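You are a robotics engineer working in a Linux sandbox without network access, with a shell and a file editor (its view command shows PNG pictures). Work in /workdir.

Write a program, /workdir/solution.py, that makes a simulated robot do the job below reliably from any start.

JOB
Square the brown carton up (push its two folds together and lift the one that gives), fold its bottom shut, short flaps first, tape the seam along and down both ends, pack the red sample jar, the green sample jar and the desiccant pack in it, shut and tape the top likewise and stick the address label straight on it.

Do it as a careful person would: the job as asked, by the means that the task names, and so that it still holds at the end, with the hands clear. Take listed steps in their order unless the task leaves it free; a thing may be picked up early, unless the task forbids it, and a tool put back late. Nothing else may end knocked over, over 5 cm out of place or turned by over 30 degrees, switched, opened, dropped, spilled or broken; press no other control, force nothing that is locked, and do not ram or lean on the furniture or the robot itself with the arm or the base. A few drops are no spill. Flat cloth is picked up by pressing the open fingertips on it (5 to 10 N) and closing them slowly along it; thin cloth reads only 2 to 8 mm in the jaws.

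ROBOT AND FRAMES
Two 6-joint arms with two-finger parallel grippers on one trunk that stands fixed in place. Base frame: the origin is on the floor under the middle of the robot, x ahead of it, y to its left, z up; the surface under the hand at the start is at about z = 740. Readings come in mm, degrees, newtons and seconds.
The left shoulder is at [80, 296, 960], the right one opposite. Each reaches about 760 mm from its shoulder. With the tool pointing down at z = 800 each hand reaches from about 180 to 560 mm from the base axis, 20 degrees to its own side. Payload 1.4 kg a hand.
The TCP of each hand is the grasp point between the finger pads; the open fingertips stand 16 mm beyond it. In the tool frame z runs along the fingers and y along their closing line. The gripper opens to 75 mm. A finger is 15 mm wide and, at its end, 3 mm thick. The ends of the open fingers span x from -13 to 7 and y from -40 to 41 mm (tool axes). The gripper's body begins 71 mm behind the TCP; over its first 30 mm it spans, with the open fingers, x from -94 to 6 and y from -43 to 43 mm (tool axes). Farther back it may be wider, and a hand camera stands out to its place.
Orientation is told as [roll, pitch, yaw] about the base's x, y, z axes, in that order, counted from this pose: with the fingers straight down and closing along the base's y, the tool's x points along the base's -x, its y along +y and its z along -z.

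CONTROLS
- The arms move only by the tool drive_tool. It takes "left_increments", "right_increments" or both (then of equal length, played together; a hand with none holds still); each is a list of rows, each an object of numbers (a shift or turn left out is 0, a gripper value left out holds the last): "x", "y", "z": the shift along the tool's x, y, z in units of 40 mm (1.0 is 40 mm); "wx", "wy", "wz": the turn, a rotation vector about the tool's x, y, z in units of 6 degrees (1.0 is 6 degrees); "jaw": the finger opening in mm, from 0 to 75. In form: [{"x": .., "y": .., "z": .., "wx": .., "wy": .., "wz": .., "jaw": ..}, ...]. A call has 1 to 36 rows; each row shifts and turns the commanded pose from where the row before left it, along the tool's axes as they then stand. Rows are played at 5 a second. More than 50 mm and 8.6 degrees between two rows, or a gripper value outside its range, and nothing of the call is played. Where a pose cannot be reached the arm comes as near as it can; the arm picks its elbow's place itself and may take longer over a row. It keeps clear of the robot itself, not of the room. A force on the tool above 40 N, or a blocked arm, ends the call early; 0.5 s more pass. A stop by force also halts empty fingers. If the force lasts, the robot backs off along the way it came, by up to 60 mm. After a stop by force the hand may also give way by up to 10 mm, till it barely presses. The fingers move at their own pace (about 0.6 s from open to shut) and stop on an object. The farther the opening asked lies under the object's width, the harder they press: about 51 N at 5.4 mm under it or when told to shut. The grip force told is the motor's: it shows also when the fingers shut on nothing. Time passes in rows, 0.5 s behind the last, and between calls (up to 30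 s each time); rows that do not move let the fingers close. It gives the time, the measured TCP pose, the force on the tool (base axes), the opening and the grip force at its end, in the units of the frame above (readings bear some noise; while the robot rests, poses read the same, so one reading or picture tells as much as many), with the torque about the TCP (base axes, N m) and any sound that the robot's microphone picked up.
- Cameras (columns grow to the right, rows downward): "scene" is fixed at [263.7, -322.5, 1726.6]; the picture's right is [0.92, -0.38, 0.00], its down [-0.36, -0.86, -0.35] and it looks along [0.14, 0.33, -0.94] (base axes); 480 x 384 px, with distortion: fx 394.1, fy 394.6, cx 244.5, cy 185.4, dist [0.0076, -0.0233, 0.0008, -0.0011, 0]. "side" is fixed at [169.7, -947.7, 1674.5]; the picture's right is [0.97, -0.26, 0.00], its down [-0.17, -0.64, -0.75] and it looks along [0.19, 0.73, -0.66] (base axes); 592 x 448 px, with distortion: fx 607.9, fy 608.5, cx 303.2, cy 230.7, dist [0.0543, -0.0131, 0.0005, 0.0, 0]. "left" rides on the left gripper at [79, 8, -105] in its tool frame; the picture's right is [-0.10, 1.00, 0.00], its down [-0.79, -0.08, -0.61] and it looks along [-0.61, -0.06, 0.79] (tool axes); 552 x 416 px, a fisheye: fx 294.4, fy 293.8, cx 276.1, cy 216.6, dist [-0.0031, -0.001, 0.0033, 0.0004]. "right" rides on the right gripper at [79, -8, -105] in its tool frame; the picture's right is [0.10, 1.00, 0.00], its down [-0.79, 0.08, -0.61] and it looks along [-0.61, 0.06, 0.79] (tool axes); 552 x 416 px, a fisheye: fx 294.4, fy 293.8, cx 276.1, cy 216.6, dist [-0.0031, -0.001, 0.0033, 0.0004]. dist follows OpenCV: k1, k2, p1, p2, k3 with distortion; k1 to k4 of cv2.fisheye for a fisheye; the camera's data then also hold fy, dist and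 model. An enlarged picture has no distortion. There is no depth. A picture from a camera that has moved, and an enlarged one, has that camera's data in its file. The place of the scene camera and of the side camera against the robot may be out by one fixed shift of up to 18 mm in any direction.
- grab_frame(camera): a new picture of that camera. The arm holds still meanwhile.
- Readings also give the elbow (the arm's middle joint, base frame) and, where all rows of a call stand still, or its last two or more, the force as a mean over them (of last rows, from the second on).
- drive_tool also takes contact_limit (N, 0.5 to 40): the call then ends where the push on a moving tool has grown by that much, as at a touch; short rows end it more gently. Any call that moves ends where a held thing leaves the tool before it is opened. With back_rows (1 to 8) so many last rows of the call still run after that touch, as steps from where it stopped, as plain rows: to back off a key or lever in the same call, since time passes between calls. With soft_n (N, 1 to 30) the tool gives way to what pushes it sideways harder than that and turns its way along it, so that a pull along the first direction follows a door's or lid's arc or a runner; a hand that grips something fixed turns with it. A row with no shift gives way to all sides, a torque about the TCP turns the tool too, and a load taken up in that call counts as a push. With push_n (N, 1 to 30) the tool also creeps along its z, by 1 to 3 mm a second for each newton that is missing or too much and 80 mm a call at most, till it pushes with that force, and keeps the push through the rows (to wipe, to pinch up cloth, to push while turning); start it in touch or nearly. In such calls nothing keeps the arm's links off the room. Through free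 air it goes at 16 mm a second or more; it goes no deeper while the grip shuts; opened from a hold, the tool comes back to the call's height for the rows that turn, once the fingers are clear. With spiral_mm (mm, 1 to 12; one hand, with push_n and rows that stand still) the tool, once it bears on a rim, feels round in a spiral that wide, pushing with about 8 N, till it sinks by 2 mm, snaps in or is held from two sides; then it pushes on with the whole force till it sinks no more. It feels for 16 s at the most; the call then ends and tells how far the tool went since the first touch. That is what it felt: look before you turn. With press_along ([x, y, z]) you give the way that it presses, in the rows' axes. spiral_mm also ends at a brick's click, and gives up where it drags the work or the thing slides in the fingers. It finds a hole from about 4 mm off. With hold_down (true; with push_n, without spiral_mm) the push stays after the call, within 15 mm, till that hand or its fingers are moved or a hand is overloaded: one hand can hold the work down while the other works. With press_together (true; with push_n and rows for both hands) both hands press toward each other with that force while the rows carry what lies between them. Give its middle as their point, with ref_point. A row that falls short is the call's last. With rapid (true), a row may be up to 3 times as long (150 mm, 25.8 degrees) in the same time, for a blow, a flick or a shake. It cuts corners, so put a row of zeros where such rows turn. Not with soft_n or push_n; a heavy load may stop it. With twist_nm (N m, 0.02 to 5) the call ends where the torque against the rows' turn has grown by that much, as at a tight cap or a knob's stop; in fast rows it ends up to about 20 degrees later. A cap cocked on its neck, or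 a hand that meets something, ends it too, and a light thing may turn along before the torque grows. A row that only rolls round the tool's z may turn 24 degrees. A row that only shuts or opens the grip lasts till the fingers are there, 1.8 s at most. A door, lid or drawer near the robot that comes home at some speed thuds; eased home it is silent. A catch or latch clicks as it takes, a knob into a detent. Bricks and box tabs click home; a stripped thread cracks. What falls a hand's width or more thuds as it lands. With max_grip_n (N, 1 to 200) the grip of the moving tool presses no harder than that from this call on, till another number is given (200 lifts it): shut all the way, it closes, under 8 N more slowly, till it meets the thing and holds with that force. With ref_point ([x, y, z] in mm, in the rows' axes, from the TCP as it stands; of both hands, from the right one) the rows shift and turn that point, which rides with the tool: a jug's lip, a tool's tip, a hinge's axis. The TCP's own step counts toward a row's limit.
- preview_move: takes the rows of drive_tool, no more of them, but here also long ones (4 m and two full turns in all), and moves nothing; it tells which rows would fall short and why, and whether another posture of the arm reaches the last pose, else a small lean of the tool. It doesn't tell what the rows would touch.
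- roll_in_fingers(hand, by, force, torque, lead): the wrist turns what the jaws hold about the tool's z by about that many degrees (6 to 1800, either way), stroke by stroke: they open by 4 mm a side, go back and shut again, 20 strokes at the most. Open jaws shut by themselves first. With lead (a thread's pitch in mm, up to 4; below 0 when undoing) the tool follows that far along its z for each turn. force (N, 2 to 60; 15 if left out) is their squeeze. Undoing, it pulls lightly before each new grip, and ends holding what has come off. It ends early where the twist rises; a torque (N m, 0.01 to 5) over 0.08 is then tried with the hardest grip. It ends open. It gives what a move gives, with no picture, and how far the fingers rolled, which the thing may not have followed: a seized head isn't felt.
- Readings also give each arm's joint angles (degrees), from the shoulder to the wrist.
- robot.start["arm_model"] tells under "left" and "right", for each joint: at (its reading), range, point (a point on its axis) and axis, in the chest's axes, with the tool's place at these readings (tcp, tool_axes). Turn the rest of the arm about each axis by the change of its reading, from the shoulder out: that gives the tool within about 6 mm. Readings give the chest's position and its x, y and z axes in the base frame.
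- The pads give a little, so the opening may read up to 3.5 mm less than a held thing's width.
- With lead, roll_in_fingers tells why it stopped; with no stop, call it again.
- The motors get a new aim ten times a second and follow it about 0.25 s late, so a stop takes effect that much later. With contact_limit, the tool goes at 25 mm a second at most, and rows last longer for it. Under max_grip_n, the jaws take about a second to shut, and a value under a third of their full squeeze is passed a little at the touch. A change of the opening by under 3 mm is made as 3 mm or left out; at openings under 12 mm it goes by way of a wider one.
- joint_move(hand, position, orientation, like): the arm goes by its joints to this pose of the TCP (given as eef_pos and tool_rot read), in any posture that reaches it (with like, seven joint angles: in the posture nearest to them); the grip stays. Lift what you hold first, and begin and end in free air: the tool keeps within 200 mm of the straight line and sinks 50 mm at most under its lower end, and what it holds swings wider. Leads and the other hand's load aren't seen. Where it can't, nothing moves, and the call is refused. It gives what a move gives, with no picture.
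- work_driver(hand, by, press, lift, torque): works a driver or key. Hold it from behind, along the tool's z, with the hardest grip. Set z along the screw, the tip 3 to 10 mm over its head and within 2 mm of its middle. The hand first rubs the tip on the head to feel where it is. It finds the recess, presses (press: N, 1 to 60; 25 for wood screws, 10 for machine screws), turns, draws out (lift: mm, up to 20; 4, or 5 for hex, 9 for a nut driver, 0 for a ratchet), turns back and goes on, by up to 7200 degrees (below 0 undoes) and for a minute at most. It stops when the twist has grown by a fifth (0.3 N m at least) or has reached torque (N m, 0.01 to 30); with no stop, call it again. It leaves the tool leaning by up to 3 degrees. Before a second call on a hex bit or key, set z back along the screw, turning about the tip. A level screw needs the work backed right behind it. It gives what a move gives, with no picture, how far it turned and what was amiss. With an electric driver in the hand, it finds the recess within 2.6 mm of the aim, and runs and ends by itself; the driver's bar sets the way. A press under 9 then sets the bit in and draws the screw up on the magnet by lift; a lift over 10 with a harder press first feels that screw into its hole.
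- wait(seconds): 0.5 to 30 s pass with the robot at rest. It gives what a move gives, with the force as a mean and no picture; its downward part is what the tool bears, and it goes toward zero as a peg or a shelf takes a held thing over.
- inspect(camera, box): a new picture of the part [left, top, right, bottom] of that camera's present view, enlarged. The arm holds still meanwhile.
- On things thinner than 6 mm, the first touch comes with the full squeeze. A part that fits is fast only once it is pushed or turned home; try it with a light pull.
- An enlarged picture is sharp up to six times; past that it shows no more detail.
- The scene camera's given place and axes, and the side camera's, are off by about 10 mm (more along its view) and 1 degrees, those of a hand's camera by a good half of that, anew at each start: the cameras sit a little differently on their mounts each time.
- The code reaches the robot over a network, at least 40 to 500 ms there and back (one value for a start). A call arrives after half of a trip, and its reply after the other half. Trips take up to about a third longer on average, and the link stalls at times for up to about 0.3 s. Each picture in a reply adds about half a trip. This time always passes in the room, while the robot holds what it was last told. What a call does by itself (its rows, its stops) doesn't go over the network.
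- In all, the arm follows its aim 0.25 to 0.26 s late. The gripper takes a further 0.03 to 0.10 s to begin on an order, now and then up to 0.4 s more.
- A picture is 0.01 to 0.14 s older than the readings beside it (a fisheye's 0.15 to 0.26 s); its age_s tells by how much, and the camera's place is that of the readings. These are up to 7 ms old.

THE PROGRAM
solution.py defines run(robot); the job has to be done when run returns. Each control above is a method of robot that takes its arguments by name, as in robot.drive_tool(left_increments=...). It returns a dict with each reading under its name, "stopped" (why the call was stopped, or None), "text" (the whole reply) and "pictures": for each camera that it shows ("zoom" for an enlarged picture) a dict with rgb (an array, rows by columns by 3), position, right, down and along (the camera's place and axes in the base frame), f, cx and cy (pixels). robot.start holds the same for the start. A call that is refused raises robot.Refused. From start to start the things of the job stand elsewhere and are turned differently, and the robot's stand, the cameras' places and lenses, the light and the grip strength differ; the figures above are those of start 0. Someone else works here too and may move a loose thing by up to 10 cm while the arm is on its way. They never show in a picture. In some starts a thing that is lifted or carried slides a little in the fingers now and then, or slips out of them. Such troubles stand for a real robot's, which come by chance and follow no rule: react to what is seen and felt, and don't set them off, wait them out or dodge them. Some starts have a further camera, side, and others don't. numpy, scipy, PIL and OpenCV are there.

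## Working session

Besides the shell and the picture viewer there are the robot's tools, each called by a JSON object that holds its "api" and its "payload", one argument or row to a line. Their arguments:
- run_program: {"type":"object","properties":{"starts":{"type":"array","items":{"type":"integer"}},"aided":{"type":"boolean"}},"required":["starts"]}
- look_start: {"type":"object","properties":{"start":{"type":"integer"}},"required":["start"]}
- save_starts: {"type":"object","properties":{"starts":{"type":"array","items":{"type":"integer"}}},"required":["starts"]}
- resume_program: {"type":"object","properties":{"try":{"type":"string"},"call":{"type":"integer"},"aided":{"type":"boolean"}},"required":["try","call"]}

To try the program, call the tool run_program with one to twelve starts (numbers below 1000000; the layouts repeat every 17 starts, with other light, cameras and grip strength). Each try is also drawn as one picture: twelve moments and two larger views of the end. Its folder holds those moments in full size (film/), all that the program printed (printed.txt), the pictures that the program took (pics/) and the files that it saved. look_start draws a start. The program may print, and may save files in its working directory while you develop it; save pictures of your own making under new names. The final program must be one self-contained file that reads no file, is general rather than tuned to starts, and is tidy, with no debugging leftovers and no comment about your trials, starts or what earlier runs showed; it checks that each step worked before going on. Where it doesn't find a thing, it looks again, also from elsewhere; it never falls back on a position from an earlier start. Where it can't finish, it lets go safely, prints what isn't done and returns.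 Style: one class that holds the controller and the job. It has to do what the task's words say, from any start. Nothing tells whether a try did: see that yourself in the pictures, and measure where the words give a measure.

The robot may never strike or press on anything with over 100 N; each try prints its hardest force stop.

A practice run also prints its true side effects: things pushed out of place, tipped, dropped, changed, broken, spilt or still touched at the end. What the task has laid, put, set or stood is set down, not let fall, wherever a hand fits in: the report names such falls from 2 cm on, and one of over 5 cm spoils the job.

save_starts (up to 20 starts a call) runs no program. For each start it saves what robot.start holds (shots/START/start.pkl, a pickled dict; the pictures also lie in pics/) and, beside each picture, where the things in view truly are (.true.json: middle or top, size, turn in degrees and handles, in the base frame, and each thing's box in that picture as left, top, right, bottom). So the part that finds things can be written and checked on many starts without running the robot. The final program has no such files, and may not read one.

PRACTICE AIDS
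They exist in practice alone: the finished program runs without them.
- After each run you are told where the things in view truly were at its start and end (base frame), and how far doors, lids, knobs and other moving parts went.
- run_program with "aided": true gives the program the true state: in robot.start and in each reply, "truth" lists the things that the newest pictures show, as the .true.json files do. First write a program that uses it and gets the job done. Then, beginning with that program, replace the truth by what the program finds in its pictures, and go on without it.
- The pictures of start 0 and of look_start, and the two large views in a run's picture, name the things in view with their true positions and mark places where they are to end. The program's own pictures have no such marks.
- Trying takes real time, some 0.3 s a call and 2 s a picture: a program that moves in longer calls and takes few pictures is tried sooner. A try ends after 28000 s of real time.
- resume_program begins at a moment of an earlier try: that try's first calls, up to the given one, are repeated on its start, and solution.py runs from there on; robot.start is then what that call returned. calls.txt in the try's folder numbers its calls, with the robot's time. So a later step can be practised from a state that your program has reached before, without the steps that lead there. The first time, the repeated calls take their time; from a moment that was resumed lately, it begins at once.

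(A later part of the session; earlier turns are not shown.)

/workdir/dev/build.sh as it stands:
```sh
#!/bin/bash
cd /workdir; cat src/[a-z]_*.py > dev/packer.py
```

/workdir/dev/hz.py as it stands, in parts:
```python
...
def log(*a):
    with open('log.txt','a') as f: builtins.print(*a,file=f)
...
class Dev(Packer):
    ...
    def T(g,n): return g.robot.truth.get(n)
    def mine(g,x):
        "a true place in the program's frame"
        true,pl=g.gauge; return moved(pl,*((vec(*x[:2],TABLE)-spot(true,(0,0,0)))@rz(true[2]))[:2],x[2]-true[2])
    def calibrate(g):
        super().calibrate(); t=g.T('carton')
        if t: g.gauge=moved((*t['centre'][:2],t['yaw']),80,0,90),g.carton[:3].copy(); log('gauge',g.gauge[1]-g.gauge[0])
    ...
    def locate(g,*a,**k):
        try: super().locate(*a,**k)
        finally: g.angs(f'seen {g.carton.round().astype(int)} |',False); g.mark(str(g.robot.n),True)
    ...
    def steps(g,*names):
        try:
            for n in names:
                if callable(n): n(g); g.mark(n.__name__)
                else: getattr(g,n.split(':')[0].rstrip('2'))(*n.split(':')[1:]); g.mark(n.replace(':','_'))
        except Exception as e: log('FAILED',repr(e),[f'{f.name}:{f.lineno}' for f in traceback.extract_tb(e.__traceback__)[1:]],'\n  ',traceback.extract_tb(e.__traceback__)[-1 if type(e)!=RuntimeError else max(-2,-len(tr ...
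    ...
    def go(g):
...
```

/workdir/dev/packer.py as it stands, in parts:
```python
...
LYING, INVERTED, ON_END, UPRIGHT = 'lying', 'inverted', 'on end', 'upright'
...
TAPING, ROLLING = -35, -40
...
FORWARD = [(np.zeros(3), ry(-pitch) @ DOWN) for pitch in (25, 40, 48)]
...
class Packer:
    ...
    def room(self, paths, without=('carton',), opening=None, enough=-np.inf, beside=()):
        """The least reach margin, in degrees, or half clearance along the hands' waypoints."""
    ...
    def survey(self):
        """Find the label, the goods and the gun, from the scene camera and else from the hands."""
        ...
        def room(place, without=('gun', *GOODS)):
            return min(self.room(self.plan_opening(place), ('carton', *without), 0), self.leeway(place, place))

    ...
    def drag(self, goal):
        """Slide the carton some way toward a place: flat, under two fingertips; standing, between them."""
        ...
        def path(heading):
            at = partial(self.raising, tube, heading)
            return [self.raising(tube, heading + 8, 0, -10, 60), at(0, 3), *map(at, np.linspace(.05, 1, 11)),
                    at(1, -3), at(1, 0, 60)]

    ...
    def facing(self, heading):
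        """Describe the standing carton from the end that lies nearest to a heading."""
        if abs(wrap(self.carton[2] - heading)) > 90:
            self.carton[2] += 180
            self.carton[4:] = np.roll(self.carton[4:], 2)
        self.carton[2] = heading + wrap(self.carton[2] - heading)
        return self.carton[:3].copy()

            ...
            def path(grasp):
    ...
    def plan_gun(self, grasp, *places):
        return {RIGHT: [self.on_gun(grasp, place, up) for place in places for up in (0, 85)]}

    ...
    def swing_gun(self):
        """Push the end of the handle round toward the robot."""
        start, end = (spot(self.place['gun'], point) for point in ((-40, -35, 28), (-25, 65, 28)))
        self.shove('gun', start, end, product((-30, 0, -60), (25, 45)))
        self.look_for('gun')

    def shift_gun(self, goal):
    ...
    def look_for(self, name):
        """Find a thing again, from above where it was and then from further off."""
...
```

```bash
cd /workdir; cat > solution.py <<'X'
import sys; sys.path.insert(0,'/workdir/dev')
from hz import *
def run(robot):
    g=Dev(robot)
    def rooms(tag):
        t=g.T('blue tape gun'); log(tag,g.place['gun'],t and g.mine((*t['handles'][0][:2],t['yaw'])) if t and t.get('handles') else None,[round(g.room(g.plan_gun(gr,g.place['gun']),('gun',),62)) for gr in FORWARD])
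    def test(g):
        g.calibrate(); g.survey(); g.locate(); g.look_for('gun'); rooms('first'); home=g.place['gun'].copy()
        g.swing_gun(); rooms('swung')
        g.shift_gun(home); rooms('back')
    g.steps(test)
X
bash dev/build.sh
```

```text
(no output)
```

{"api": "run_program", "payload": {
  "starts": [87,77],
  "aided": true
}}

```text
start 87: the program ran to its end; ended at 119 s after 63 calls; force stops 0; side effects: none; picture: runs/105_start87/film.png
truly, at the start (base frame, mm): brown carton middle [500.0, -211.0, 742.0], turned -73.0 degrees; red sample jar middle [569.0, 140.0, 760.0], turned 179.0 degrees; brown carton inside top [458.0, -224.0, 823.0], turned -73.0 degrees; green sample jar middle [451.0, 72.0, 760.0], turned 68.0 degrees; desiccant pack middle [564.0, 8.0, 752.0], turned 129.0 degrees; address label middle [703.0, 62.0, 815.0], turned -123.0 degrees; brown carton left bottom flap middle [407.0, -203.0, 748.0], turned to 0.0 degrees (shut 90.0, open 0.0); brown carton front bottom flap middle [413.0, -238.0, 742.0], turned to 0.0 degrees (shut 90.0, open 0.0); brown carton left wall middle [490.0, -178.0, 748.0], turned to 2.0 degrees (shut 90.0, open 0.0); brown carton back bottom flap middle [459.0, -391.0, 751.0], turned to 0.0 degrees (shut 90.0, open 0.0); brown carton left top flap middle [574.0, -153.0, 748.0], turned to 0.0 degrees (shut 90.0, open 0.0); brown carton right bottom flap middle [473.0, -423.0, 745.0], turned to -0.0 degrees (shut 90.0, open 0.0); brown carton back wall middle [547.0, -365.0, 751.0], turned to 178.0 degrees (shut 90.0, open 0.0); brown carton front top flap middle [588.0, -185.0, 742.0], turned to 0.0 degrees (shut 90.0, open 0.0); brown carton right wall middle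 [557.0, -398.0, 745.0], turned to 2.0 degrees (shut 90.0, open 0.0); brown carton back top flap middle [634.0, -338.0, 751.0], turned to 0.0 degrees (shut 90.0, open 0.0)
truly, at the end (base frame, mm): brown carton middle [500.0, -211.0, 742.0], turned -73.0 degrees; red sample jar middle [569.0, 140.0, 760.0], turned 179.0 degrees; brown carton inside top [458.0, -224.0, 823.0], turned -73.0 degrees; green sample jar middle [451.0, 72.0, 760.0], turned 68.0 degrees; desiccant pack middle [564.0, 8.0, 752.0], turned 129.0 degrees; address label middle [703.0, 62.0, 815.0], turned -123.0 degrees; blue tape gun middle [579.0, -563.0, 769.0], turned 26.0 degrees; brown carton right bottom flap middle [473.0, -423.0, 745.0], turned to -0.0 degrees (shut 90.0, open 0.0); brown carton back bottom flap middle [459.0, -391.0, 751.0], turned to 0.0 degrees (shut 90.0, open 0.0); brown carton right wall middle [557.0, -398.0, 745.0], turned to 2.0 degrees (shut 90.0, open 0.0); brown carton back wall middle [547.0, -365.0, 751.0], turned to 178.0 degrees (shut 90.0, open 0.0); brown carton right top flap middle [641.0, -373.0, 745.0], turned to -0.0 degrees (shut 90.0, open 0.0); brown carton back top flap middle [634.0, -338.0, 751.0], turned to 0.0 degrees (shut 90.0, open 0.0); brown carton front bottom flap middle [413.0, -238.0, 742.0], turned to 0.0 degrees (shut 90.0, open 0.0); brown carton left bottom flap middle [407.0, -203.0, 748.0], turned to 0.0 degrees (shut 90.0, open 0.0); brown carton left wall middle [490.0, -178.0, 748.0], turned to 2.0 degrees (shut 90.0, open 0.0)
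truly, parts that move: brown carton left bottom flap turns from 90 (shut) to 0 (open) degrees: 0 at the start, 0 to 0 on the way, 0 at the end; brown carton front bottom flap turns from 90 (shut) to 0 (open) degrees: 0 at the start, 0 to 0 on the way, 0 at the end; brown carton left wall turns from 90 (shut) to 0 (open) degrees: 2 at the start, 2 to 2 on the way, 2 at the end; brown carton back bottom flap turns from 90 (shut) to 0 (open) degrees: 0 at the start, 0 to 0 on the way, 0 at the end; brown carton left top flap turns from 90 (shut) to 0 (open) degrees: 0 at the start, 0 to 0 on the way, 0 at the end; brown carton right bottom flap turns from 90 (shut) to 0 (open) degrees: -0 at the start, -0 to -0 on the way, -0 at the end; brown carton back wall turns from 90 (shut) to 0 (open) degrees: 178 at the start, 178 to 178 on the way, 178 at the end; brown carton front top flap turns from 90 (shut) to 0 (open) degrees: 0 at the start, 0 to 0 on the way, 0 at the end

start 77: the program ran to its end; ended at 123 s after 64 calls; force stops 0; side effects: none; picture: runs/105_start77/film.png
truly, at the start (base frame, mm): brown carton middle [503.0, -199.0, 742.0], turned -95.0 degrees; red sample jar middle [371.0, 117.0, 760.0], turned 11.0 degrees; brown carton inside top [458.0, -195.0, 823.0], turned -95.0 degrees; green sample jar middle [448.0, 181.0, 760.0], turned 72.0 degrees; desiccant pack middle [428.0, -8.0, 752.0], turned 50.0 degrees; address label middle [582.0, 83.0, 815.0], turned -74.0 degrees; brown carton left bottom flap middle [419.0, -156.0, 748.0], turned to 0.0 degrees (shut 90.0, open 0.0); brown carton front bottom flap middle [412.0, -191.0, 742.0], turned to 0.0 degrees (shut 90.0, open 0.0); brown carton back bottom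 flap middle [398.0, -350.0, 751.0], turned to 0.0 degrees (shut 90.0, open 0.0); brown carton left wall middle [506.0, -164.0, 748.0], turned to 2.0 degrees (shut 90.0, open 0.0); brown carton right bottom flap middle [399.0, -386.0, 745.0], turned to -0.0 degrees (shut 90.0, open 0.0); brown carton back wall middle [489.0, -358.0, 751.0], turned to 178.0 degrees (shut 90.0, open 0.0); brown carton right wall middle [486.0, -393.0, 745.0], turned to 2.0 degrees (shut 90.0, open 0.0); brown carton left top flap middle [593.0, -171.0, 748.0], turned to 0.0 degrees (shut 90.0, open 0.0); brown carton front top flap middle [594.0, -207.0, 742.0], turned to 0.0 degrees (shut 90.0, open 0.0); brown carton back top flap middle [580.0, -366.0, 751.0], turned to 0.0 degrees (shut 90.0, open 0.0)
truly, at the end (base frame, mm): brown carton middle [503.0, -199.0, 742.0], turned -95.0 degrees; red sample jar middle [371.0, 117.0, 760.0], turned 11.0 degrees; brown carton inside top [458.0, -195.0, 823.0], turned -95.0 degrees; green sample jar middle [448.0, 181.0, 760.0], turned 72.0 degrees; desiccant pack middle [428.0, -8.0, 752.0], turned 50.0 degrees; address label middle [582.0, 83.0, 815.0], turned -74.0 degrees; blue tape gun middle [544.0, -616.0, 769.0], turned -8.0 degrees; brown carton right wall middle [486.0, -393.0, 745.0], turned to 2.0 degrees (shut 90.0, open 0.0); brown carton right bottom flap middle [399.0, -386.0, 745.0], turned to -0.0 degrees (shut 90.0, open 0.0); brown carton right top flap middle [573.0, -401.0, 745.0], turned to -0.0 degrees (shut 90.0, open 0.0); brown carton back wall middle [489.0, -358.0, 751.0], turned to 178.0 degrees (shut 90.0, open 0.0); brown carton back bottom flap middle [398.0, -350.0, 751.0], turned to 0.0 degrees (shut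 90.0, open 0.0); brown carton back top flap middle [580.0, -366.0, 751.0], turned to 0.0 degrees (shut 90.0, open 0.0); label feeder middle [607.0, 90.0, 777.0], turned -74.0 degrees; brown carton front bottom flap middle [412.0, -191.0, 742.0], turned to 0.0 degrees (shut 90.0, open 0.0); brown carton front top flap middle [594.0, -207.0, 742.0], turned to 0.0 degrees (shut 90.0, open 0.0)
truly, parts that move: brown carton left bottom flap turns from 90 (shut) to 0 (open) degrees: 0 at the start, 0 to 0 on the way, 0 at the end; brown carton front bottom flap turns from 90 (shut) to 0 (open) degrees: 0 at the start, 0 to 0 on the way, 0 at the end; brown carton back bottom flap turns from 90 (shut) to 0 (open) degrees: 0 at the start, 0 to 0 on the way, 0 at the end; brown carton left wall turns from 90 (shut) to 0 (open) degrees: 2 at the start, 2 to 2 on the way, 2 at the end; brown carton right bottom flap turns from 90 (shut) to 0 (open) degrees: -0 at the start, -0 to -0 on the way, -0 at the end; brown carton back wall turns from 90 (shut) to 0 (open) degrees: 178 at the start, 178 to 178 on the way, 178 at the end; brown carton right wall turns from 90 (shut) to 0 (open) degrees: 2 at the start, 2 to 2 on the way, 2 at the end; brown carton left top flap turns from 90 (shut) to 0 (open) degrees: 0 at the start, 0 to 0 on the way, 0 at the end
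```

```bash
cd /workdir; cat runs/105_start*/log.txt | cut -c1-200
```

```text
gauge [3.2 4.9 0.7]
#46 seen [ 500 -274   -4    1    2    2    1    0] | [ 499.2 -273.6  -94.3] z=746 tilt=0?
first [ 458.  -613.    -7.8] [ 460.2 -617.6   -7.3] [29, 29, 29]
swung [ 474.  -554.   -36.4] [ 476.5 -557.4  -35.3] [27, 16, 7]
back [ 455.  -612.    -7.8] [ 456.2 -615.7   -7.3] [29, 29, 29]
== test call 64 t=122.4
gauge [3.8 4.4 0.3]
#45 seen [ 528 -284   17    1    1   -1   -2    1] | [ 527.3 -283.6  -72.7] z=746 tilt=0?
first [ 513.5 -609.5   25.6] [ 513.5 -611.7   25.3] [-8, 24, 29]
swung [ 493.5 -543.5   -7.2] [ 493.1 -544.8   -6.7] [9, 10, 10]
back [ 507.5 -613.    25.6] [ 507.5 -614.8   26.3] [-8, 26, 29]
== test call 63 t=119.1
```

```bash
cd /workdir; cat > solution.py <<'X'
import sys; sys.path.insert(0,'/workdir/dev')
from hz import *
class T(Dev):
    def press_long(g):
        super().press_long()
        if g.tries[g.stance,'press_long']==1:
            g.locate(); p=g.facing(TAPING); g.drag(p+((10,-35,14) if g.stance==INVERTED else (25,-25,-14)))
def run(robot):
    g=T(robot); g.most=6
    g.go()
X
bash dev/build.sh
```

```text
(no output)
```

{"api": "run_program", "payload": {
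  "starts": [75,80,85,86,88,89,90,94,95,98,99,100],
  "aided": true
}}

```text
start 75: the program ran to its end; ended at 1574 s after 582 calls; force stops 0; side effects: none; picture: runs/106_start75/film.png
truly, at the start (base frame, mm): brown carton middle [423.0, -175.0, 742.0], turned -90.0 degrees; red sample jar middle [315.0, -5.0, 760.0], turned -73.0 degrees; brown carton inside top [378.0, -175.0, 823.0], turned -90.0 degrees; green sample jar middle [386.0, 106.0, 760.0], turned -114.0 degrees; desiccant pack middle [485.0, 42.0, 752.0], turned 97.0 degrees; address label middle [577.0, 40.0, 815.0], turned -90.0 degrees; brown carton front bottom flap middle [331.0, -175.0, 742.0], turned to 0.0 degrees (shut 90.0, open 0.0); brown carton left bottom flap middle [335.0, -140.0, 748.0], turned to 0.0 degrees (shut 90.0, open 0.0); brown carton left wall middle [423.0, -140.0, 748.0], turned to 2.0 degrees (shut 90.0, open 0.0); brown carton back bottom flap middle [331.0, -335.0, 751.0], turned to 0.0 degrees (shut 90.0, open 0.0); brown carton back wall middle [422.0, -335.0, 751.0], turned to 178.0 degrees (shut 90.0, open 0.0); brown carton right bottom flap middle [335.0, -370.0, 745.0], turned to -0.0 degrees (shut 90.0, open 0.0); brown carton right wall middle [422.0, -370.0, 745.0], turned to 2.0 degrees (shut 90.0, open 0.0); brown carton left top flap middle [510.0, -140.0, 748.0], turned to 0.0 degrees (shut 90.0, open 0.0); brown carton front top flap middle [514.0, -175.0, 742.0], turned to 0.0 degrees (shut 90.0, open 0.0); brown carton back top flap middle [514.0, -335.0, 751.0], turned to 0.0 degrees (shut 90.0, open 0.0)
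truly, at the end (base frame, mm): brown carton middle [400.0, -297.0, 792.0], turned 142.0 degrees; red sample jar middle [517.0, -275.0, 767.0], turned -155.0 degrees; brown carton inside top [450.0, -232.0, 748.0], turned 142.0 degrees; green sample jar middle [469.0, -240.0, 765.0], turned -147.0 degrees; desiccant pack middle [401.0, -192.0, 759.0], turned 137.0 degrees; address label middle [426.0, -259.0, 845.0], turned -129.0 degrees; brown carton right top flap middle [390.0, -185.0, 839.0], turned to 89.9 degrees (shut 90.0, open 0.0); brown carton front top flap middle [425.0, -265.0, 843.0], turned to 90.2 degrees (shut 90.0, open 0.0); brown carton back top flap middle [475.0, -199.0, 843.0], turned to 90.1 degrees (shut 90.0, open 0.0); label feeder middle [603.0, 40.0, 777.0], turned -90.0 degrees; brown carton right wall middle [358.0, -161.0, 792.0], turned to 89.7 degrees (shut 90.0, open 0.0)
truly, parts that move: brown carton front bottom flap turns from 90 (shut) to 0 (open) degrees: 0 at the start, -2.6 to 90.3 on the way, 90 at the end; brown carton left bottom flap turns from 90 (shut) to 0 (open) degrees: 0 at the start, 0 to 138.4 on the way, 89.7 at the end; brown carton left wall turns from 90 (shut) to 0 (open) degrees: 2 at the start, 2 to 95.6 on the way, 89.7 at the end; brown carton back bottom flap turns from 90 (shut) to 0 (open) degrees: 0 at the start, -2 to 90.3 on the way, 90 at the end; brown carton back wall turns from 90 (shut) to 0 (open) degrees: 178 at the start, 84.4 to 178 on the way, 90.3 at the end; brown carton right bottom flap turns from 90 (shut) to 0 (open) degrees: -0 at the start, -0 to 137.9 on the way, 89.7 at the end; brown carton right wall turns from 90 (shut) to 0 (open) degrees: 2 at the start, 2 to 95.6 on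 the way, 89.7 at the end; brown carton left top flap turns from 90 (shut) to 0 (open) degrees: 0 at the start, 0 to 128.9 on the way, 89.9 at the end

start 80: the program ran to its end; ended at 1410 s after 615 calls; force stops 0; side effects: none; picture: runs/106_start80/film.png
truly, at the start (base frame, mm): brown carton middle [463.0, -155.0, 742.0], turned -7.0 degrees; red sample jar middle [401.0, 271.0, 760.0], turned -14.0 degrees; brown carton inside top [458.0, -200.0, 823.0], turned -7.0 degrees; green sample jar middle [405.0, 54.0, 760.0], turned 136.0 degrees; desiccant pack middle [381.0, 156.0, 752.0], turned -98.0 degrees; address label middle [569.0, 68.0, 815.0], turned -109.0 degrees; brown carton left wall middle [428.0, -151.0, 748.0], turned to 2.0 degrees (shut 90.0, open 0.0); brown carton left bottom flap middle [418.0, -238.0, 748.0], turned to 0.0 degrees (shut 90.0, open 0.0); brown carton left top flap middle [439.0, -64.0, 748.0], turned to 0.0 degrees (shut 90.0, open 0.0); label feeder middle [593.0, 59.0, 777.0], turned -109.0 degrees; brown carton front bottom flap middle [453.0, -246.0, 742.0], turned to 0.0 degrees (shut 90.0, open 0.0); brown carton front top flap middle [474.0, -65.0, 742.0], turned to 0.0 degrees (shut 90.0, open 0.0); brown carton back wall middle [622.0, -174.0, 751.0], turned to 178.0 degrees (shut 90.0, open 0.0); brown carton back top flap middle [633.0, -83.0, 751.0], turned to 0.0 degrees (shut 90.0, open 0.0); brown carton back bottom flap middle [611.0, -265.0, 751.0], turned to 0.0 degrees (shut 90.0, open 0.0)
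truly, at the end (base frame, mm): brown carton middle [405.0, -209.0, 792.0], turned 144.0 degrees; red sample jar middle [519.0, -183.0, 767.0], turned 42.0 degrees; brown carton inside top [453.0, -143.0, 748.0], turned 144.0 degrees; green sample jar middle [475.0, -149.0, 766.0], turned 62.0 degrees; desiccant pack middle [407.0, -104.0, 759.0], turned -41.0 degrees; address label middle [437.0, -172.0, 845.0], turned -126.0 degrees; brown carton front top flap middle [429.0, -176.0, 843.0], turned to 90.2 degrees (shut 90.0, open 0.0); brown carton right top flap middle [391.0, -98.0, 839.0], turned to 89.9 degrees (shut 90.0, open 0.0); label feeder middle [593.0, 59.0, 777.0], turned -109.0 degrees; brown carton back top flap middle [477.0, -109.0, 843.0], turned to 90.1 degrees (shut 90.0, open 0.0)
truly, parts that move: brown carton left wall turns from 90 (shut) to 0 (open) degrees: 2 at the start, 2 to 91.6 on the way, 89.7 at the end; brown carton left bottom flap turns from 90 (shut) to 0 (open) degrees: 0 at the start, 0 to 139.2 on the way, 89.7 at the end; brown carton left top flap turns from 90 (shut) to 0 (open) degrees: 0 at the start, 0 to 128.9 on the way, 89.9 at the end; brown carton front bottom flap turns from 90 (shut) to 0 (open) degrees: 0 at the start, -2.4 to 90.3 on the way, 90 at the end; brown carton front top flap turns from 90 (shut) to 0 (open) degrees: 0 at the start, -2.7 to 90.3 on the way, 90.2 at the end; brown carton back wall turns from 90 (shut) to 0 (open) degrees: 178 at the start, 88.4 to 178 on the way, 90.3 at the end; brown carton back top flap turns from 90 (shut) to 0 (open) degrees: 0 at the start, -1.6 to 90.3 on the way, 90.1 at the end; brown carton back bottom flap turns from 90 (shut) to 0 (open) degrees: 0 at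 the start, -2.1 to 90.3 on the way, 90 at the end

start 85: the program ran to its end; ended at 1389 s after 576 calls; force stops 0; side effects: none; picture: runs/106_start85/film.png
truly, at the start (base frame, mm): brown carton middle [412.0, -70.0, 742.0], turned -90.0 degrees; red sample jar middle [300.0, 237.0, 760.0], turned 121.0 degrees; brown carton inside top [367.0, -70.0, 823.0], turned -90.0 degrees; green sample jar middle [424.0, 189.0, 760.0], turned -6.0 degrees; desiccant pack middle [430.0, 304.0, 752.0], turned -174.0 degrees; address label middle [527.0, 190.0, 815.0], turned -90.0 degrees; brown carton left bottom flap middle [325.0, -35.0, 748.0], turned to 0.0 degrees (shut 90.0, open 0.0); brown carton front bottom flap middle [321.0, -70.0, 742.0], turned to 0.0 degrees (shut 90.0, open 0.0); brown carton left wall middle [412.0, -35.0, 748.0], turned to 2.0 degrees (shut 90.0, open 0.0); brown carton back bottom flap middle [321.0, -230.0, 751.0], turned to 0.0 degrees (shut 90.0, open 0.0); brown carton back wall middle [412.0, -230.0, 751.0], turned to 178.0 degrees (shut 90.0, open 0.0); brown carton left top flap middle [499.0, -35.0, 748.0], turned to 0.0 degrees (shut 90.0, open 0.0); brown carton front top flap middle [503.0, -70.0, 742.0], turned to 0.0 degrees (shut 90.0, open 0.0); label feeder middle [553.0, 190.0, 777.0], turned -90.0 degrees; brown carton back top flap middle [503.0, -230.0, 751.0], turned to 0.0 degrees (shut 90.0, open 0.0)
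truly, at the end (base frame, mm): brown carton middle [421.0, -193.0, 792.0], turned 147.0 degrees; red sample jar middle [531.0, -158.0, 767.0], turned 27.0 degrees; brown carton inside top [466.0, -124.0, 748.0], turned 147.0 degrees; green sample jar middle [485.0, -129.0, 765.0], turned -95.0 degrees; desiccant pack middle [410.0, -89.0, 759.0], turned -36.0 degrees; address label middle [448.0, -158.0, 845.0], turned -123.0 degrees; label feeder middle [553.0, 190.0, 777.0], turned -90.0 degrees; brown carton front top flap middle [443.0, -159.0, 843.0], turned to 90.1 degrees (shut 90.0, open 0.0); brown carton right top flap middle [402.0, -83.0, 839.0], turned to 89.9 degrees (shut 90.0, open 0.0); brown carton back top flap middle [488.0, -89.0, 843.0], turned to 90.0 degrees (shut 90.0, open 0.0); brown carton right wall middle [367.0, -60.0, 792.0], turned to 89.8 degrees (shut 90.0, open 0.0)
truly, parts that move: brown carton left bottom flap turns from 90 (shut) to 0 (open) degrees: 0 at the start, 0 to 139 on the way, 89.7 at the end; brown carton front bottom flap turns from 90 (shut) to 0 (open) degrees: 0 at the start, -2.5 to 90.3 on the way, 90 at the end; brown carton left wall turns from 90 (shut) to 0 (open) degrees: 2 at the start, 2 to 92.4 on the way, 89.8 at the end; brown carton back bottom flap turns from 90 (shut) to 0 (open) degrees: 0 at the start, -2.2 to 90.3 on the way, 90 at the end; brown carton back wall turns from 90 (shut) to 0 (open) degrees: 178 at the start, 87.6 to 178 on the way, 90.2 at the end; brown carton left top flap turns from 90 (shut) to 0 (open) degrees: 0 at the start, 0 to 128.8 on the way, 89.8 at the end; brown carton front top flap turns from 90 (shut) to 0 (open) degrees: 0 at the start, -0.5 to 90.3 on the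 way, 90.1 at the end; brown carton back top flap turns from 90 (shut) to 0 (open) degrees: 0 at the start, -0.1 to 90.3 on the way, 90 at the end

start 86: the program ran to its end; ended at 1443 s after 657 calls; force stops 0; side effects: none; picture: runs/106_start86/film.png
truly, at the start (base frame, mm): brown carton middle [518.0, -119.0, 742.0], turned -89.0 degrees; red sample jar middle [323.0, -84.0, 760.0], turned 158.0 degrees; brown carton inside top [473.0, -120.0, 823.0], turned -89.0 degrees; green sample jar middle [394.0, 214.0, 760.0], turned -178.0 degrees; desiccant pack middle [395.0, 102.0, 752.0], turned -1.0 degrees; address label middle [571.0, 132.0, 815.0], turned -79.0 degrees; brown carton front bottom flap middle [426.0, -120.0, 742.0], turned to 0.0 degrees (shut 90.0, open 0.0); brown carton left bottom flap middle [430.0, -85.0, 748.0], turned to 0.0 degrees (shut 90.0, open 0.0); brown carton back bottom flap middle [428.0, -280.0, 751.0], turned to 0.0 degrees (shut 90.0, open 0.0); brown carton right bottom flap middle [432.0, -315.0, 745.0], turned to -0.0 degrees (shut 90.0, open 0.0); brown carton left wall middle [517.0, -84.0, 748.0], turned to 2.0 degrees (shut 90.0, open 0.0); brown carton back wall middle [519.0, -279.0, 751.0], turned to 178.0 degrees (shut 90.0, open 0.0); brown carton right wall middle [520.0, -314.0, 745.0], turned to 2.0 degrees (shut 90.0, open 0.0); brown carton left top flap middle [605.0, -83.0, 748.0], turned to 0.0 degrees (shut 90.0, open 0.0); brown carton front top flap middle [609.0, -118.0, 742.0], turned to 0.0 degrees (shut 90.0, open 0.0); brown carton back top flap middle [611.0, -278.0, 751.0], turned to 0.0 degrees (shut 90.0, open 0.0)
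truly, at the end (base frame, mm): brown carton middle [405.0, -242.0, 792.0], turned 145.0 degrees; red sample jar middle [519.0, -212.0, 767.0], turned 78.0 degrees; brown carton inside top [452.0, -175.0, 748.0], turned 145.0 degrees; green sample jar middle [474.0, -182.0, 766.0], turned 151.0 degrees; desiccant pack middle [401.0, -133.0, 759.0], turned 142.0 degrees; address label middle [431.0, -199.0, 845.0], turned -125.0 degrees; label feeder middle [597.0, 137.0, 777.0], turned -79.0 degrees; brown carton front top flap middle [429.0, -209.0, 843.0], turned to 90.1 degrees (shut 90.0, open 0.0); brown carton right top flap middle [389.0, -131.0, 839.0], turned to 89.8 degrees (shut 90.0, open 0.0)
truly, parts that move: brown carton front bottom flap turns from 90 (shut) to 0 (open) degrees: 0 at the start, -2.8 to 90.3 on the way, 90 at the end; brown carton left bottom flap turns from 90 (shut) to 0 (open) degrees: 0 at the start, 0 to 139.4 on the way, 89.7 at the end; brown carton back bottom flap turns from 90 (shut) to 0 (open) degrees: 0 at the start, -2.1 to 90.3 on the way, 90 at the end; brown carton right bottom flap turns from 90 (shut) to 0 (open) degrees: -0 at the start, -0 to 137.7 on the way, 89.7 at the end; brown carton left wall turns from 90 (shut) to 0 (open) degrees: 2 at the start, 2 to 91.6 on the way, 89.7 at the end; brown carton back wall turns from 90 (shut) to 0 (open) degrees: 178 at the start, 88.4 to 178 on the way, 90.3 at the end; brown carton right wall turns from 90 (shut) to 0 (open) degrees: 2 at the start, 2 to 91.6 on the way, 89.7 at the end; brown carton left top flap turns from 90 (shut) to 0 (open) degrees: 0 at the start, 0 to 128.9 on the way, 89.8 at the end

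start 88: the program ran to its end; ended at 1246 s after 553 calls; force stops 0; side effects: none; picture: runs/106_start88/film.png
truly, at the start (base frame, mm): brown carton middle [468.0, -147.0, 742.0], turned -131.0 degrees; red sample jar middle [260.0, 90.0, 760.0], turned 144.0 degrees; brown carton inside top [435.0, -118.0, 823.0], turned -131.0 degrees; green sample jar middle [371.0, 293.0, 760.0], turned -78.0 degrees; desiccant pack middle [374.0, 79.0, 752.0], turned 29.0 degrees; address label middle [514.0, 126.0, 815.0], turned -112.0 degrees; brown carton back bottom flap middle [295.0, -209.0, 751.0], turned to 0.0 degrees (shut 90.0, open 0.0); brown carton back wall middle [364.0, -268.0, 751.0], turned to 178.0 degrees (shut 90.0, open 0.0); brown carton front bottom flap middle [399.0, -88.0, 742.0], turned to 0.0 degrees (shut 90.0, open 0.0); brown carton right bottom flap middle [275.0, -238.0, 745.0], turned to -0.0 degrees (shut 90.0, open 0.0); brown carton left bottom flap middle [425.0, -63.0, 748.0], turned to 0.0 degrees (shut 90.0, open 0.0); brown carton left wall middle [491.0, -120.0, 748.0], turned to 2.0 degrees (shut 90.0, open 0.0); brown carton back top flap middle [434.0, -328.0, 751.0], turned to 0.0 degrees (shut 90.0, open 0.0); brown carton front top flap middle [538.0, -206.0, 742.0], turned to 0.0 degrees (shut 90.0, open 0.0); brown carton left top flap middle [558.0, -177.0, 748.0], turned to 0.0 degrees (shut 90.0, open 0.0); label feeder middle [538.0, 116.0, 777.0], turned -112.0 degrees
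truly, at the end (base frame, mm): brown carton middle [408.0, -211.0, 792.0], turned 145.0 degrees; red sample jar middle [522.0, -182.0, 767.0], turned 62.0 degrees; brown carton inside top [454.0, -144.0, 748.0], turned 145.0 degrees; green sample jar middle [474.0, -149.0, 765.0], turned -113.0 degrees; desiccant pack middle [406.0, -104.0, 759.0], turned 139.0 degrees; address label middle [431.0, -170.0, 845.0], turned -126.0 degrees; label feeder middle [538.0, 116.0, 777.0], turned -112.0 degrees; brown carton front top flap middle [431.0, -177.0, 843.0], turned to 90.1 degrees (shut 90.0, open 0.0); brown carton right top flap middle [392.0, -100.0, 839.0], turned to 89.9 degrees (shut 90.0, open 0.0); brown carton back top flap middle [478.0, -109.0, 843.0], turned to 90.1 degrees (shut 90.0, open 0.0)
truly, parts that move: brown carton back bottom flap turns from 90 (shut) to 0 (open) degrees: 0 at the start, -2.1 to 90.3 on the way, 90 at the end; brown carton back wall turns from 90 (shut) to 0 (open) degrees: 178 at the start, 77.3 to 178 on the way, 90.3 at the end; brown carton front bottom flap turns from 90 (shut) to 0 (open) degrees: 0 at the start, -2.4 to 90.3 on the way, 90 at the end; brown carton right bottom flap turns from 90 (shut) to 0 (open) degrees: -0 at the start, -0 to 138.1 on the way, 89.7 at the end; brown carton left bottom flap turns from 90 (shut) to 0 (open) degrees: 0 at the start, 0 to 138.8 on the way, 89.7 at the end; brown carton left wall turns from 90 (shut) to 0 (open) degrees: 2 at the start, 2 to 102.7 on the way, 89.7 at the end; brown carton back top flap turns from 90 (shut) to 0 (open) degrees: 0 at the start, -2.3 to 90.3 on the way, 90.1 at the end; brown carton front top flap turns from 90 (shut) to 0 (open) degrees: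 0 at the start, -2.7 to 90.3 on the way, 90.1 at the end

start 89: the program ran to its end; ended at 1275 s after 559 calls; force stops 0; side effects: none; picture: runs/106_start89/film.png
truly, at the start (base frame, mm): brown carton middle [522.0, -91.0, 742.0], turned -94.0 degrees; red sample jar middle [494.0, 137.0, 760.0], turned -35.0 degrees; brown carton inside top [477.0, -88.0, 823.0], turned -94.0 degrees; green sample jar middle [410.0, 79.0, 760.0], turned 158.0 degrees; desiccant pack middle [395.0, 160.0, 752.0], turned 4.0 degrees; address label middle [614.0, 110.0, 815.0], turned -76.0 degrees; brown carton front bottom flap middle [431.0, -85.0, 742.0], turned to 0.0 degrees (shut 90.0, open 0.0); brown carton left bottom flap middle [437.0, -50.0, 748.0], turned to 0.0 degrees (shut 90.0, open 0.0); brown carton back bottom flap middle [419.0, -244.0, 751.0], turned to 0.0 degrees (shut 90.0, open 0.0); brown carton left wall middle [524.0, -56.0, 748.0], turned to 2.0 degrees (shut 90.0, open 0.0); brown carton right bottom flap middle [421.0, -279.0, 745.0], turned to -0.0 degrees (shut 90.0, open 0.0); brown carton back wall middle [510.0, -251.0, 751.0], turned to 178.0 degrees (shut 90.0, open 0.0); brown carton right wall middle [508.0, -286.0, 745.0], turned to 2.0 degrees (shut 90.0, open 0.0); brown carton left top flap middle [612.0, -62.0, 748.0], turned to 0.0 degrees (shut 90.0, open 0.0); brown carton front top flap middle [613.0, -98.0, 742.0], turned to 0.0 degrees (shut 90.0, open 0.0); brown carton back top flap middle [601.0, -257.0, 751.0], turned to 0.0 degrees (shut 90.0, open 0.0)
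truly, at the end (base frame, mm): brown carton middle [414.0, -266.0, 792.0], turned 146.0 degrees; red sample jar middle [524.0, -240.0, 767.0], turned -71.0 degrees; brown carton inside top [460.0, -198.0, 748.0], turned 146.0 degrees; green sample jar middle [481.0, -205.0, 766.0], turned 100.0 degrees; desiccant pack middle [405.0, -162.0, 759.0], turned 144.0 degrees; address label middle [444.0, -217.0, 845.0], turned -120.0 degrees; brown carton right top flap middle [396.0, -155.0, 839.0], turned to 89.8 degrees (shut 90.0, open 0.0); brown carton front top flap middle [437.0, -232.0, 843.0], turned to 90.1 degrees (shut 90.0, open 0.0); label feeder middle [640.0, 116.0, 777.0], turned -76.0 degrees; brown carton back top flap middle [482.0, -163.0, 843.0], turned to 90.1 degrees (shut 90.0, open 0.0); brown carton right wall middle [362.0, -132.0, 792.0], turned to 89.8 degrees (shut 90.0, open 0.0)
truly, parts that move: brown carton front bottom flap turns from 90 (shut) to 0 (open) degrees: 0 at the start, -2.4 to 90.3 on the way, 90 at the end; brown carton left bottom flap turns from 90 (shut) to 0 (open) degrees: 0 at the start, 0 to 138.4 on the way, 89.7 at the end; brown carton back bottom flap turns from 90 (shut) to 0 (open) degrees: 0 at the start, -2.2 to 90.3 on the way, 90 at the end; brown carton left wall turns from 90 (shut) to 0 (open) degrees: 2 at the start, 2 to 91.6 on the way, 89.8 at the end; brown carton right bottom flap turns from 90 (shut) to 0 (open) degrees: -0 at the start, -0 to 138 on the way, 89.7 at the end; brown carton back wall turns from 90 (shut) to 0 (open) degrees: 178 at the start, 88.4 to 178 on the way, 90.2 at the end; brown carton right wall turns from 90 (shut) to 0 (open) degrees: 2 at the start, 2 to 91.6 on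 the way, 89.8 at the end; brown carton left top flap turns from 90 (shut) to 0 (open) degrees: 0 at the start, 0 to 128.8 on the way, 89.8 at the end

start 90: the program ran to its end; ended at 1303 s after 563 calls; force stops 0; side effects: none; picture: runs/106_start90/film.png
truly, at the start (base frame, mm): brown carton middle [462.0, -120.0, 742.0], turned -90.0 degrees; red sample jar middle [456.0, 249.0, 760.0], turned 157.0 degrees; brown carton inside top [417.0, -120.0, 823.0], turned -90.0 degrees; green sample jar middle [355.0, 51.0, 760.0], turned -69.0 degrees; desiccant pack middle [314.0, 248.0, 752.0], turned 79.0 degrees; address label middle [577.0, 140.0, 815.0], turned -90.0 degrees; brown carton left bottom flap middle [375.0, -85.0, 748.0], turned to 0.0 degrees (shut 90.0, open 0.0); brown carton front bottom flap middle [371.0, -120.0, 742.0], turned to 0.0 degrees (shut 90.0, open 0.0); label feeder middle [603.0, 140.0, 777.0], turned -90.0 degrees; brown carton left wall middle [462.0, -85.0, 748.0], turned to 2.0 degrees (shut 90.0, open 0.0); brown carton back bottom flap middle [371.0, -280.0, 751.0], turned to 0.0 degrees (shut 90.0, open 0.0); brown carton right bottom flap middle [374.0, -315.0, 745.0], turned to -0.0 degrees (shut 90.0, open 0.0); brown carton back wall middle [462.0, -280.0, 751.0], turned to 178.0 degrees (shut 90.0, open 0.0); brown carton left top flap middle [549.0, -85.0, 748.0], turned to 0.0 degrees (shut 90.0, open 0.0); brown carton right wall middle [462.0, -315.0, 745.0], turned to 2.0 degrees (shut 90.0, open 0.0); brown carton front top flap middle [553.0, -120.0, 742.0], turned to 0.0 degrees (shut 90.0, open 0.0)
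truly, at the end (base frame, mm): brown carton middle [410.0, -208.0, 792.0], turned 144.0 degrees; red sample jar middle [523.0, -185.0, 767.0], turned -136.0 degrees; brown carton inside top [458.0, -142.0, 748.0], turned 144.0 degrees; green sample jar middle [478.0, -150.0, 766.0], turned -100.0 degrees; address label middle [432.0, -173.0, 845.0], turned -128.0 degrees; label feeder middle [603.0, 140.0, 777.0], turned -90.0 degrees; brown carton front top flap middle [434.0, -175.0, 843.0], turned to 90.1 degrees (shut 90.0, open 0.0); brown carton right top flap middle [396.0, -97.0, 839.0], turned to 89.9 degrees (shut 90.0, open 0.0); brown carton back top flap middle [481.0, -108.0, 843.0], turned to 90.0 degrees (shut 90.0, open 0.0)
truly, parts that move: brown carton left bottom flap turns from 90 (shut) to 0 (open) degrees: 0 at the start, 0 to 138.9 on the way, 89.7 at the end; brown carton front bottom flap turns from 90 (shut) to 0 (open) degrees: 0 at the start, -2.6 to 90.3 on the way, 90 at the end; brown carton left wall turns from 90 (shut) to 0 (open) degrees: 2 at the start, 2 to 92.4 on the way, 89.6 at the end; brown carton back bottom flap turns from 90 (shut) to 0 (open) degrees: 0 at the start, -2.1 to 90.3 on the way, 90 at the end; brown carton right bottom flap turns from 90 (shut) to 0 (open) degrees: -0 at the start, -0 to 138.4 on the way, 89.7 at the end; brown carton back wall turns from 90 (shut) to 0 (open) degrees: 178 at the start, 87.6 to 178 on the way, 90.4 at the end; brown carton left top flap turns from 90 (shut) to 0 (open) degrees: 0 at the start, 0 to 128.9 on the way, 89.9 at the end; brown carton right wall turns from 90 (shut) to 0 (open) degrees: 2 at the start, 2 to 92.4 on the way, 89.6 at the end

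start 94: the program ran to its end; ended at 1396 s after 588 calls; force stops 0; side effects: none; picture: runs/106_start94/film.png
truly, at the start (base frame, mm): red sample jar middle [371.0, 117.0, 760.0], turned 11.0 degrees; brown carton inside top [458.0, -195.0, 823.0], turned -95.0 degrees; green sample jar middle [448.0, 181.0, 760.0], turned 72.0 degrees; desiccant pack middle [428.0, -8.0, 752.0], turned 50.0 degrees; address label middle [582.0, 83.0, 815.0], turned -74.0 degrees; brown carton front bottom flap middle [412.0, -191.0, 742.0], turned to 0.0 degrees (shut 90.0, open 0.0); brown carton left bottom flap middle [419.0, -156.0, 748.0], turned to 0.0 degrees (shut 90.0, open 0.0); brown carton back bottom flap middle [398.0, -350.0, 751.0], turned to 0.0 degrees (shut 90.0, open 0.0); brown carton left wall middle [506.0, -164.0, 748.0], turned to 2.0 degrees (shut 90.0, open 0.0); brown carton right bottom flap middle [399.0, -386.0, 745.0], turned to -0.0 degrees (shut 90.0, open 0.0); brown carton back wall middle [489.0, -358.0, 751.0], turned to 178.0 degrees (shut 90.0, open 0.0); brown carton right wall middle [486.0, -393.0, 745.0], turned to 2.0 degrees (shut 90.0, open 0.0); brown carton left top flap middle [593.0, -171.0, 748.0], turned to 0.0 degrees (shut 90.0, open 0.0); brown carton front top flap middle [594.0, -207.0, 742.0], turned to 0.0 degrees (shut 90.0, open 0.0); label feeder middle [607.0, 90.0, 777.0], turned -74.0 degrees; brown carton back top flap middle [580.0, -366.0, 751.0], turned to 0.0 degrees (shut 90.0, open 0.0)
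truly, at the end (base frame, mm): brown carton middle [402.0, -300.0, 792.0], turned 143.0 degrees; red sample jar middle [515.0, -279.0, 767.0], turned -28.0 degrees; brown carton inside top [451.0, -235.0, 748.0], turned 143.0 degrees; green sample jar middle [468.0, -244.0, 765.0], turned 25.0 degrees; desiccant pack middle [404.0, -193.0, 759.0], turned 138.0 degrees; address label middle [430.0, -268.0, 845.0], turned -128.0 degrees; brown carton right top flap middle [390.0, -188.0, 839.0], turned to 89.8 degrees (shut 90.0, open 0.0); label feeder middle [607.0, 90.0, 777.0], turned -74.0 degrees; brown carton front top flap middle [427.0, -267.0, 843.0], turned to 90.1 degrees (shut 90.0, open 0.0); brown carton back top flap middle [476.0, -201.0, 843.0], turned to 90.0 degrees (shut 90.0, open 0.0); brown carton right wall middle [358.0, -164.0, 792.0], turned to 89.7 degrees (shut 90.0, open 0.0)
truly, parts that move: brown carton front bottom flap turns from 90 (shut) to 0 (open) degrees: 0 at the start, -2.7 to 90.3 on the way, 90 at the end; brown carton left bottom flap turns from 90 (shut) to 0 (open) degrees: 0 at the start, 0 to 139.5 on the way, 89.7 at the end; brown carton back bottom flap turns from 90 (shut) to 0 (open) degrees: 0 at the start, -2 to 90.3 on the way, 90 at the end; brown carton left wall turns from 90 (shut) to 0 (open) degrees: 2 at the start, 2 to 100.7 on the way, 89.7 at the end; brown carton right bottom flap turns from 90 (shut) to 0 (open) degrees: -0 at the start, -0 to 135.9 on the way, 89.7 at the end; brown carton back wall turns from 90 (shut) to 0 (open) degrees: 178 at the start, 79.3 to 178 on the way, 90.3 at the end; brown carton right wall turns from 90 (shut) to 0 (open) degrees: 2 at the start, 2 to 100.7 on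 the way, 89.7 at the end; brown carton left top flap turns from 90 (shut) to 0 (open) degrees: 0 at the start, 0 to 128.9 on the way, 89.8 at the end

start 95: the program ran to its end; ended at 1386 s after 604 calls; force stops 0; side effects: none; picture: runs/106_start95/film.png
truly, at the start (base frame, mm): brown carton middle [344.0, -38.0, 742.0], turned -88.0 degrees; red sample jar middle [287.0, 152.0, 760.0], turned -107.0 degrees; brown carton inside top [299.0, -39.0, 823.0], turned -88.0 degrees; green sample jar middle [457.0, 312.0, 760.0], turned -74.0 degrees; desiccant pack middle [322.0, 253.0, 752.0], turned -69.0 degrees; address label middle [459.0, 185.0, 815.0], turned -97.0 degrees; brown carton left wall middle [343.0, -3.0, 748.0], turned to 2.0 degrees (shut 90.0, open 0.0); brown carton front bottom flap middle [252.0, -41.0, 742.0], turned to 0.0 degrees (shut 90.0, open 0.0); brown carton left bottom flap middle [255.0, -5.0, 748.0], turned to 0.0 degrees (shut 90.0, open 0.0); brown carton back wall middle [348.0, -198.0, 751.0], turned to 178.0 degrees (shut 90.0, open 0.0); brown carton front top flap middle [435.0, -36.0, 742.0], turned to 0.0 degrees (shut 90.0, open 0.0); brown carton left top flap middle [430.0, -1.0, 748.0], turned to 0.0 degrees (shut 90.0, open 0.0); brown carton back bottom flap middle [257.0, -200.0, 751.0], turned to 0.0 degrees (shut 90.0, open 0.0); brown carton back top flap middle [439.0, -195.0, 751.0], turned to 0.0 degrees (shut 90.0, open 0.0); brown carton right wall middle [349.0, -233.0, 745.0], turned to 2.0 degrees (shut 90.0, open 0.0); brown carton right bottom flap middle [262.0, -235.0, 745.0], turned to -0.0 degrees (shut 90.0, open 0.0)
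truly, at the end (base frame, mm): brown carton middle [423.0, -205.0, 792.0], turned 148.0 degrees; red sample jar middle [531.0, -169.0, 767.0], turned 157.0 degrees; brown carton inside top [467.0, -136.0, 748.0], turned 148.0 degrees; green sample jar middle [486.0, -142.0, 765.0], turned -175.0 degrees; desiccant pack middle [412.0, -102.0, 759.0], turned -36.0 degrees; address label middle [447.0, -165.0, 845.0], turned -122.0 degrees; label feeder middle [484.0, 182.0, 777.0], turned -97.0 degrees; brown carton front top flap middle [445.0, -170.0, 843.0], turned to 90.1 degrees (shut 90.0, open 0.0); brown carton right top flap middle [402.0, -95.0, 839.0], turned to 89.8 degrees (shut 90.0, open 0.0)
truly, parts that move: brown carton left wall turns from 90 (shut) to 0 (open) degrees: 2 at the start, 2 to 101.4 on the way, 89.8 at the end; brown carton front bottom flap turns from 90 (shut) to 0 (open) degrees: 0 at the start, -2.4 to 90.3 on the way, 90 at the end; brown carton left bottom flap turns from 90 (shut) to 0 (open) degrees: 0 at the start, 0 to 139.1 on the way, 89.7 at the end; brown carton back wall turns from 90 (shut) to 0 (open) degrees: 178 at the start, 78.6 to 178 on the way, 90.2 at the end; brown carton front top flap turns from 90 (shut) to 0 (open) degrees: 0 at the start, -1.7 to 90.3 on the way, 90.1 at the end; brown carton left top flap turns from 90 (shut) to 0 (open) degrees: 0 at the start, 0 to 128.9 on the way, 89.8 at the end; brown carton back bottom flap turns from 90 (shut) to 0 (open) degrees: 0 at the start, -2.2 to 90.3 on the way, 90 at the end; brown carton back top flap turns from 90 (shut) to 0 (open) degrees: 0 at the start, 0 to 90.3 on the way, 90.1 at the end

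start 98: the program ran to its end; ended at 1353 s after 602 calls; force stops 0; side effects: none; picture: runs/106_start98/film.png
truly, at the start (base frame, mm): brown carton middle [512.0, -220.0, 742.0], turned -90.0 degrees; red sample jar middle [628.0, -69.0, 760.0], turned 99.0 degrees; brown carton inside top [467.0, -220.0, 823.0], turned -90.0 degrees; green sample jar middle [409.0, 80.0, 760.0], turned -90.0 degrees; desiccant pack middle [499.0, 64.0, 752.0], turned -16.0 degrees; address label middle [627.0, 40.0, 815.0], turned -90.0 degrees; brown carton left bottom flap middle [424.0, -185.0, 748.0], turned to 0.0 degrees (shut 90.0, open 0.0); brown carton front bottom flap middle [421.0, -220.0, 742.0], turned to 0.0 degrees (shut 90.0, open 0.0); brown carton left wall middle [512.0, -185.0, 748.0], turned to 2.0 degrees (shut 90.0, open 0.0); brown carton back bottom flap middle [421.0, -380.0, 751.0], turned to 0.0 degrees (shut 90.0, open 0.0); brown carton right bottom flap middle [424.0, -415.0, 745.0], turned to -0.0 degrees (shut 90.0, open 0.0); brown carton back wall middle [512.0, -380.0, 751.0], turned to 178.0 degrees (shut 90.0, open 0.0); brown carton left top flap middle [599.0, -185.0, 748.0], turned to 0.0 degrees (shut 90.0, open 0.0); brown carton right wall middle [512.0, -415.0, 745.0], turned to 2.0 degrees (shut 90.0, open 0.0); brown carton front top flap middle [603.0, -220.0, 742.0], turned to 0.0 degrees (shut 90.0, open 0.0); brown carton back top flap middle [603.0, -380.0, 751.0], turned to 0.0 degrees (shut 90.0, open 0.0)
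truly, at the end (base frame, mm): brown carton middle [409.0, -293.0, 792.0], turned 145.0 degrees; red sample jar middle [518.0, -266.0, 767.0], turned 32.0 degrees; brown carton inside top [457.0, -226.0, 748.0], turned 145.0 degrees; green sample jar middle [472.0, -234.0, 765.0], turned -123.0 degrees; desiccant pack middle [405.0, -189.0, 759.0], turned 141.0 degrees; address label middle [430.0, -254.0, 845.0], turned -125.0 degrees; brown carton right top flap middle [394.0, -182.0, 839.0], turned to 89.8 degrees (shut 90.0, open 0.0); brown carton front top flap middle [433.0, -259.0, 843.0], turned to 90.1 degrees (shut 90.0, open 0.0); brown carton back top flap middle [480.0, -192.0, 843.0], turned to 90.0 degrees (shut 90.0, open 0.0); brown carton right wall middle [361.0, -158.0, 792.0], turned to 89.7 degrees (shut 90.0, open 0.0)
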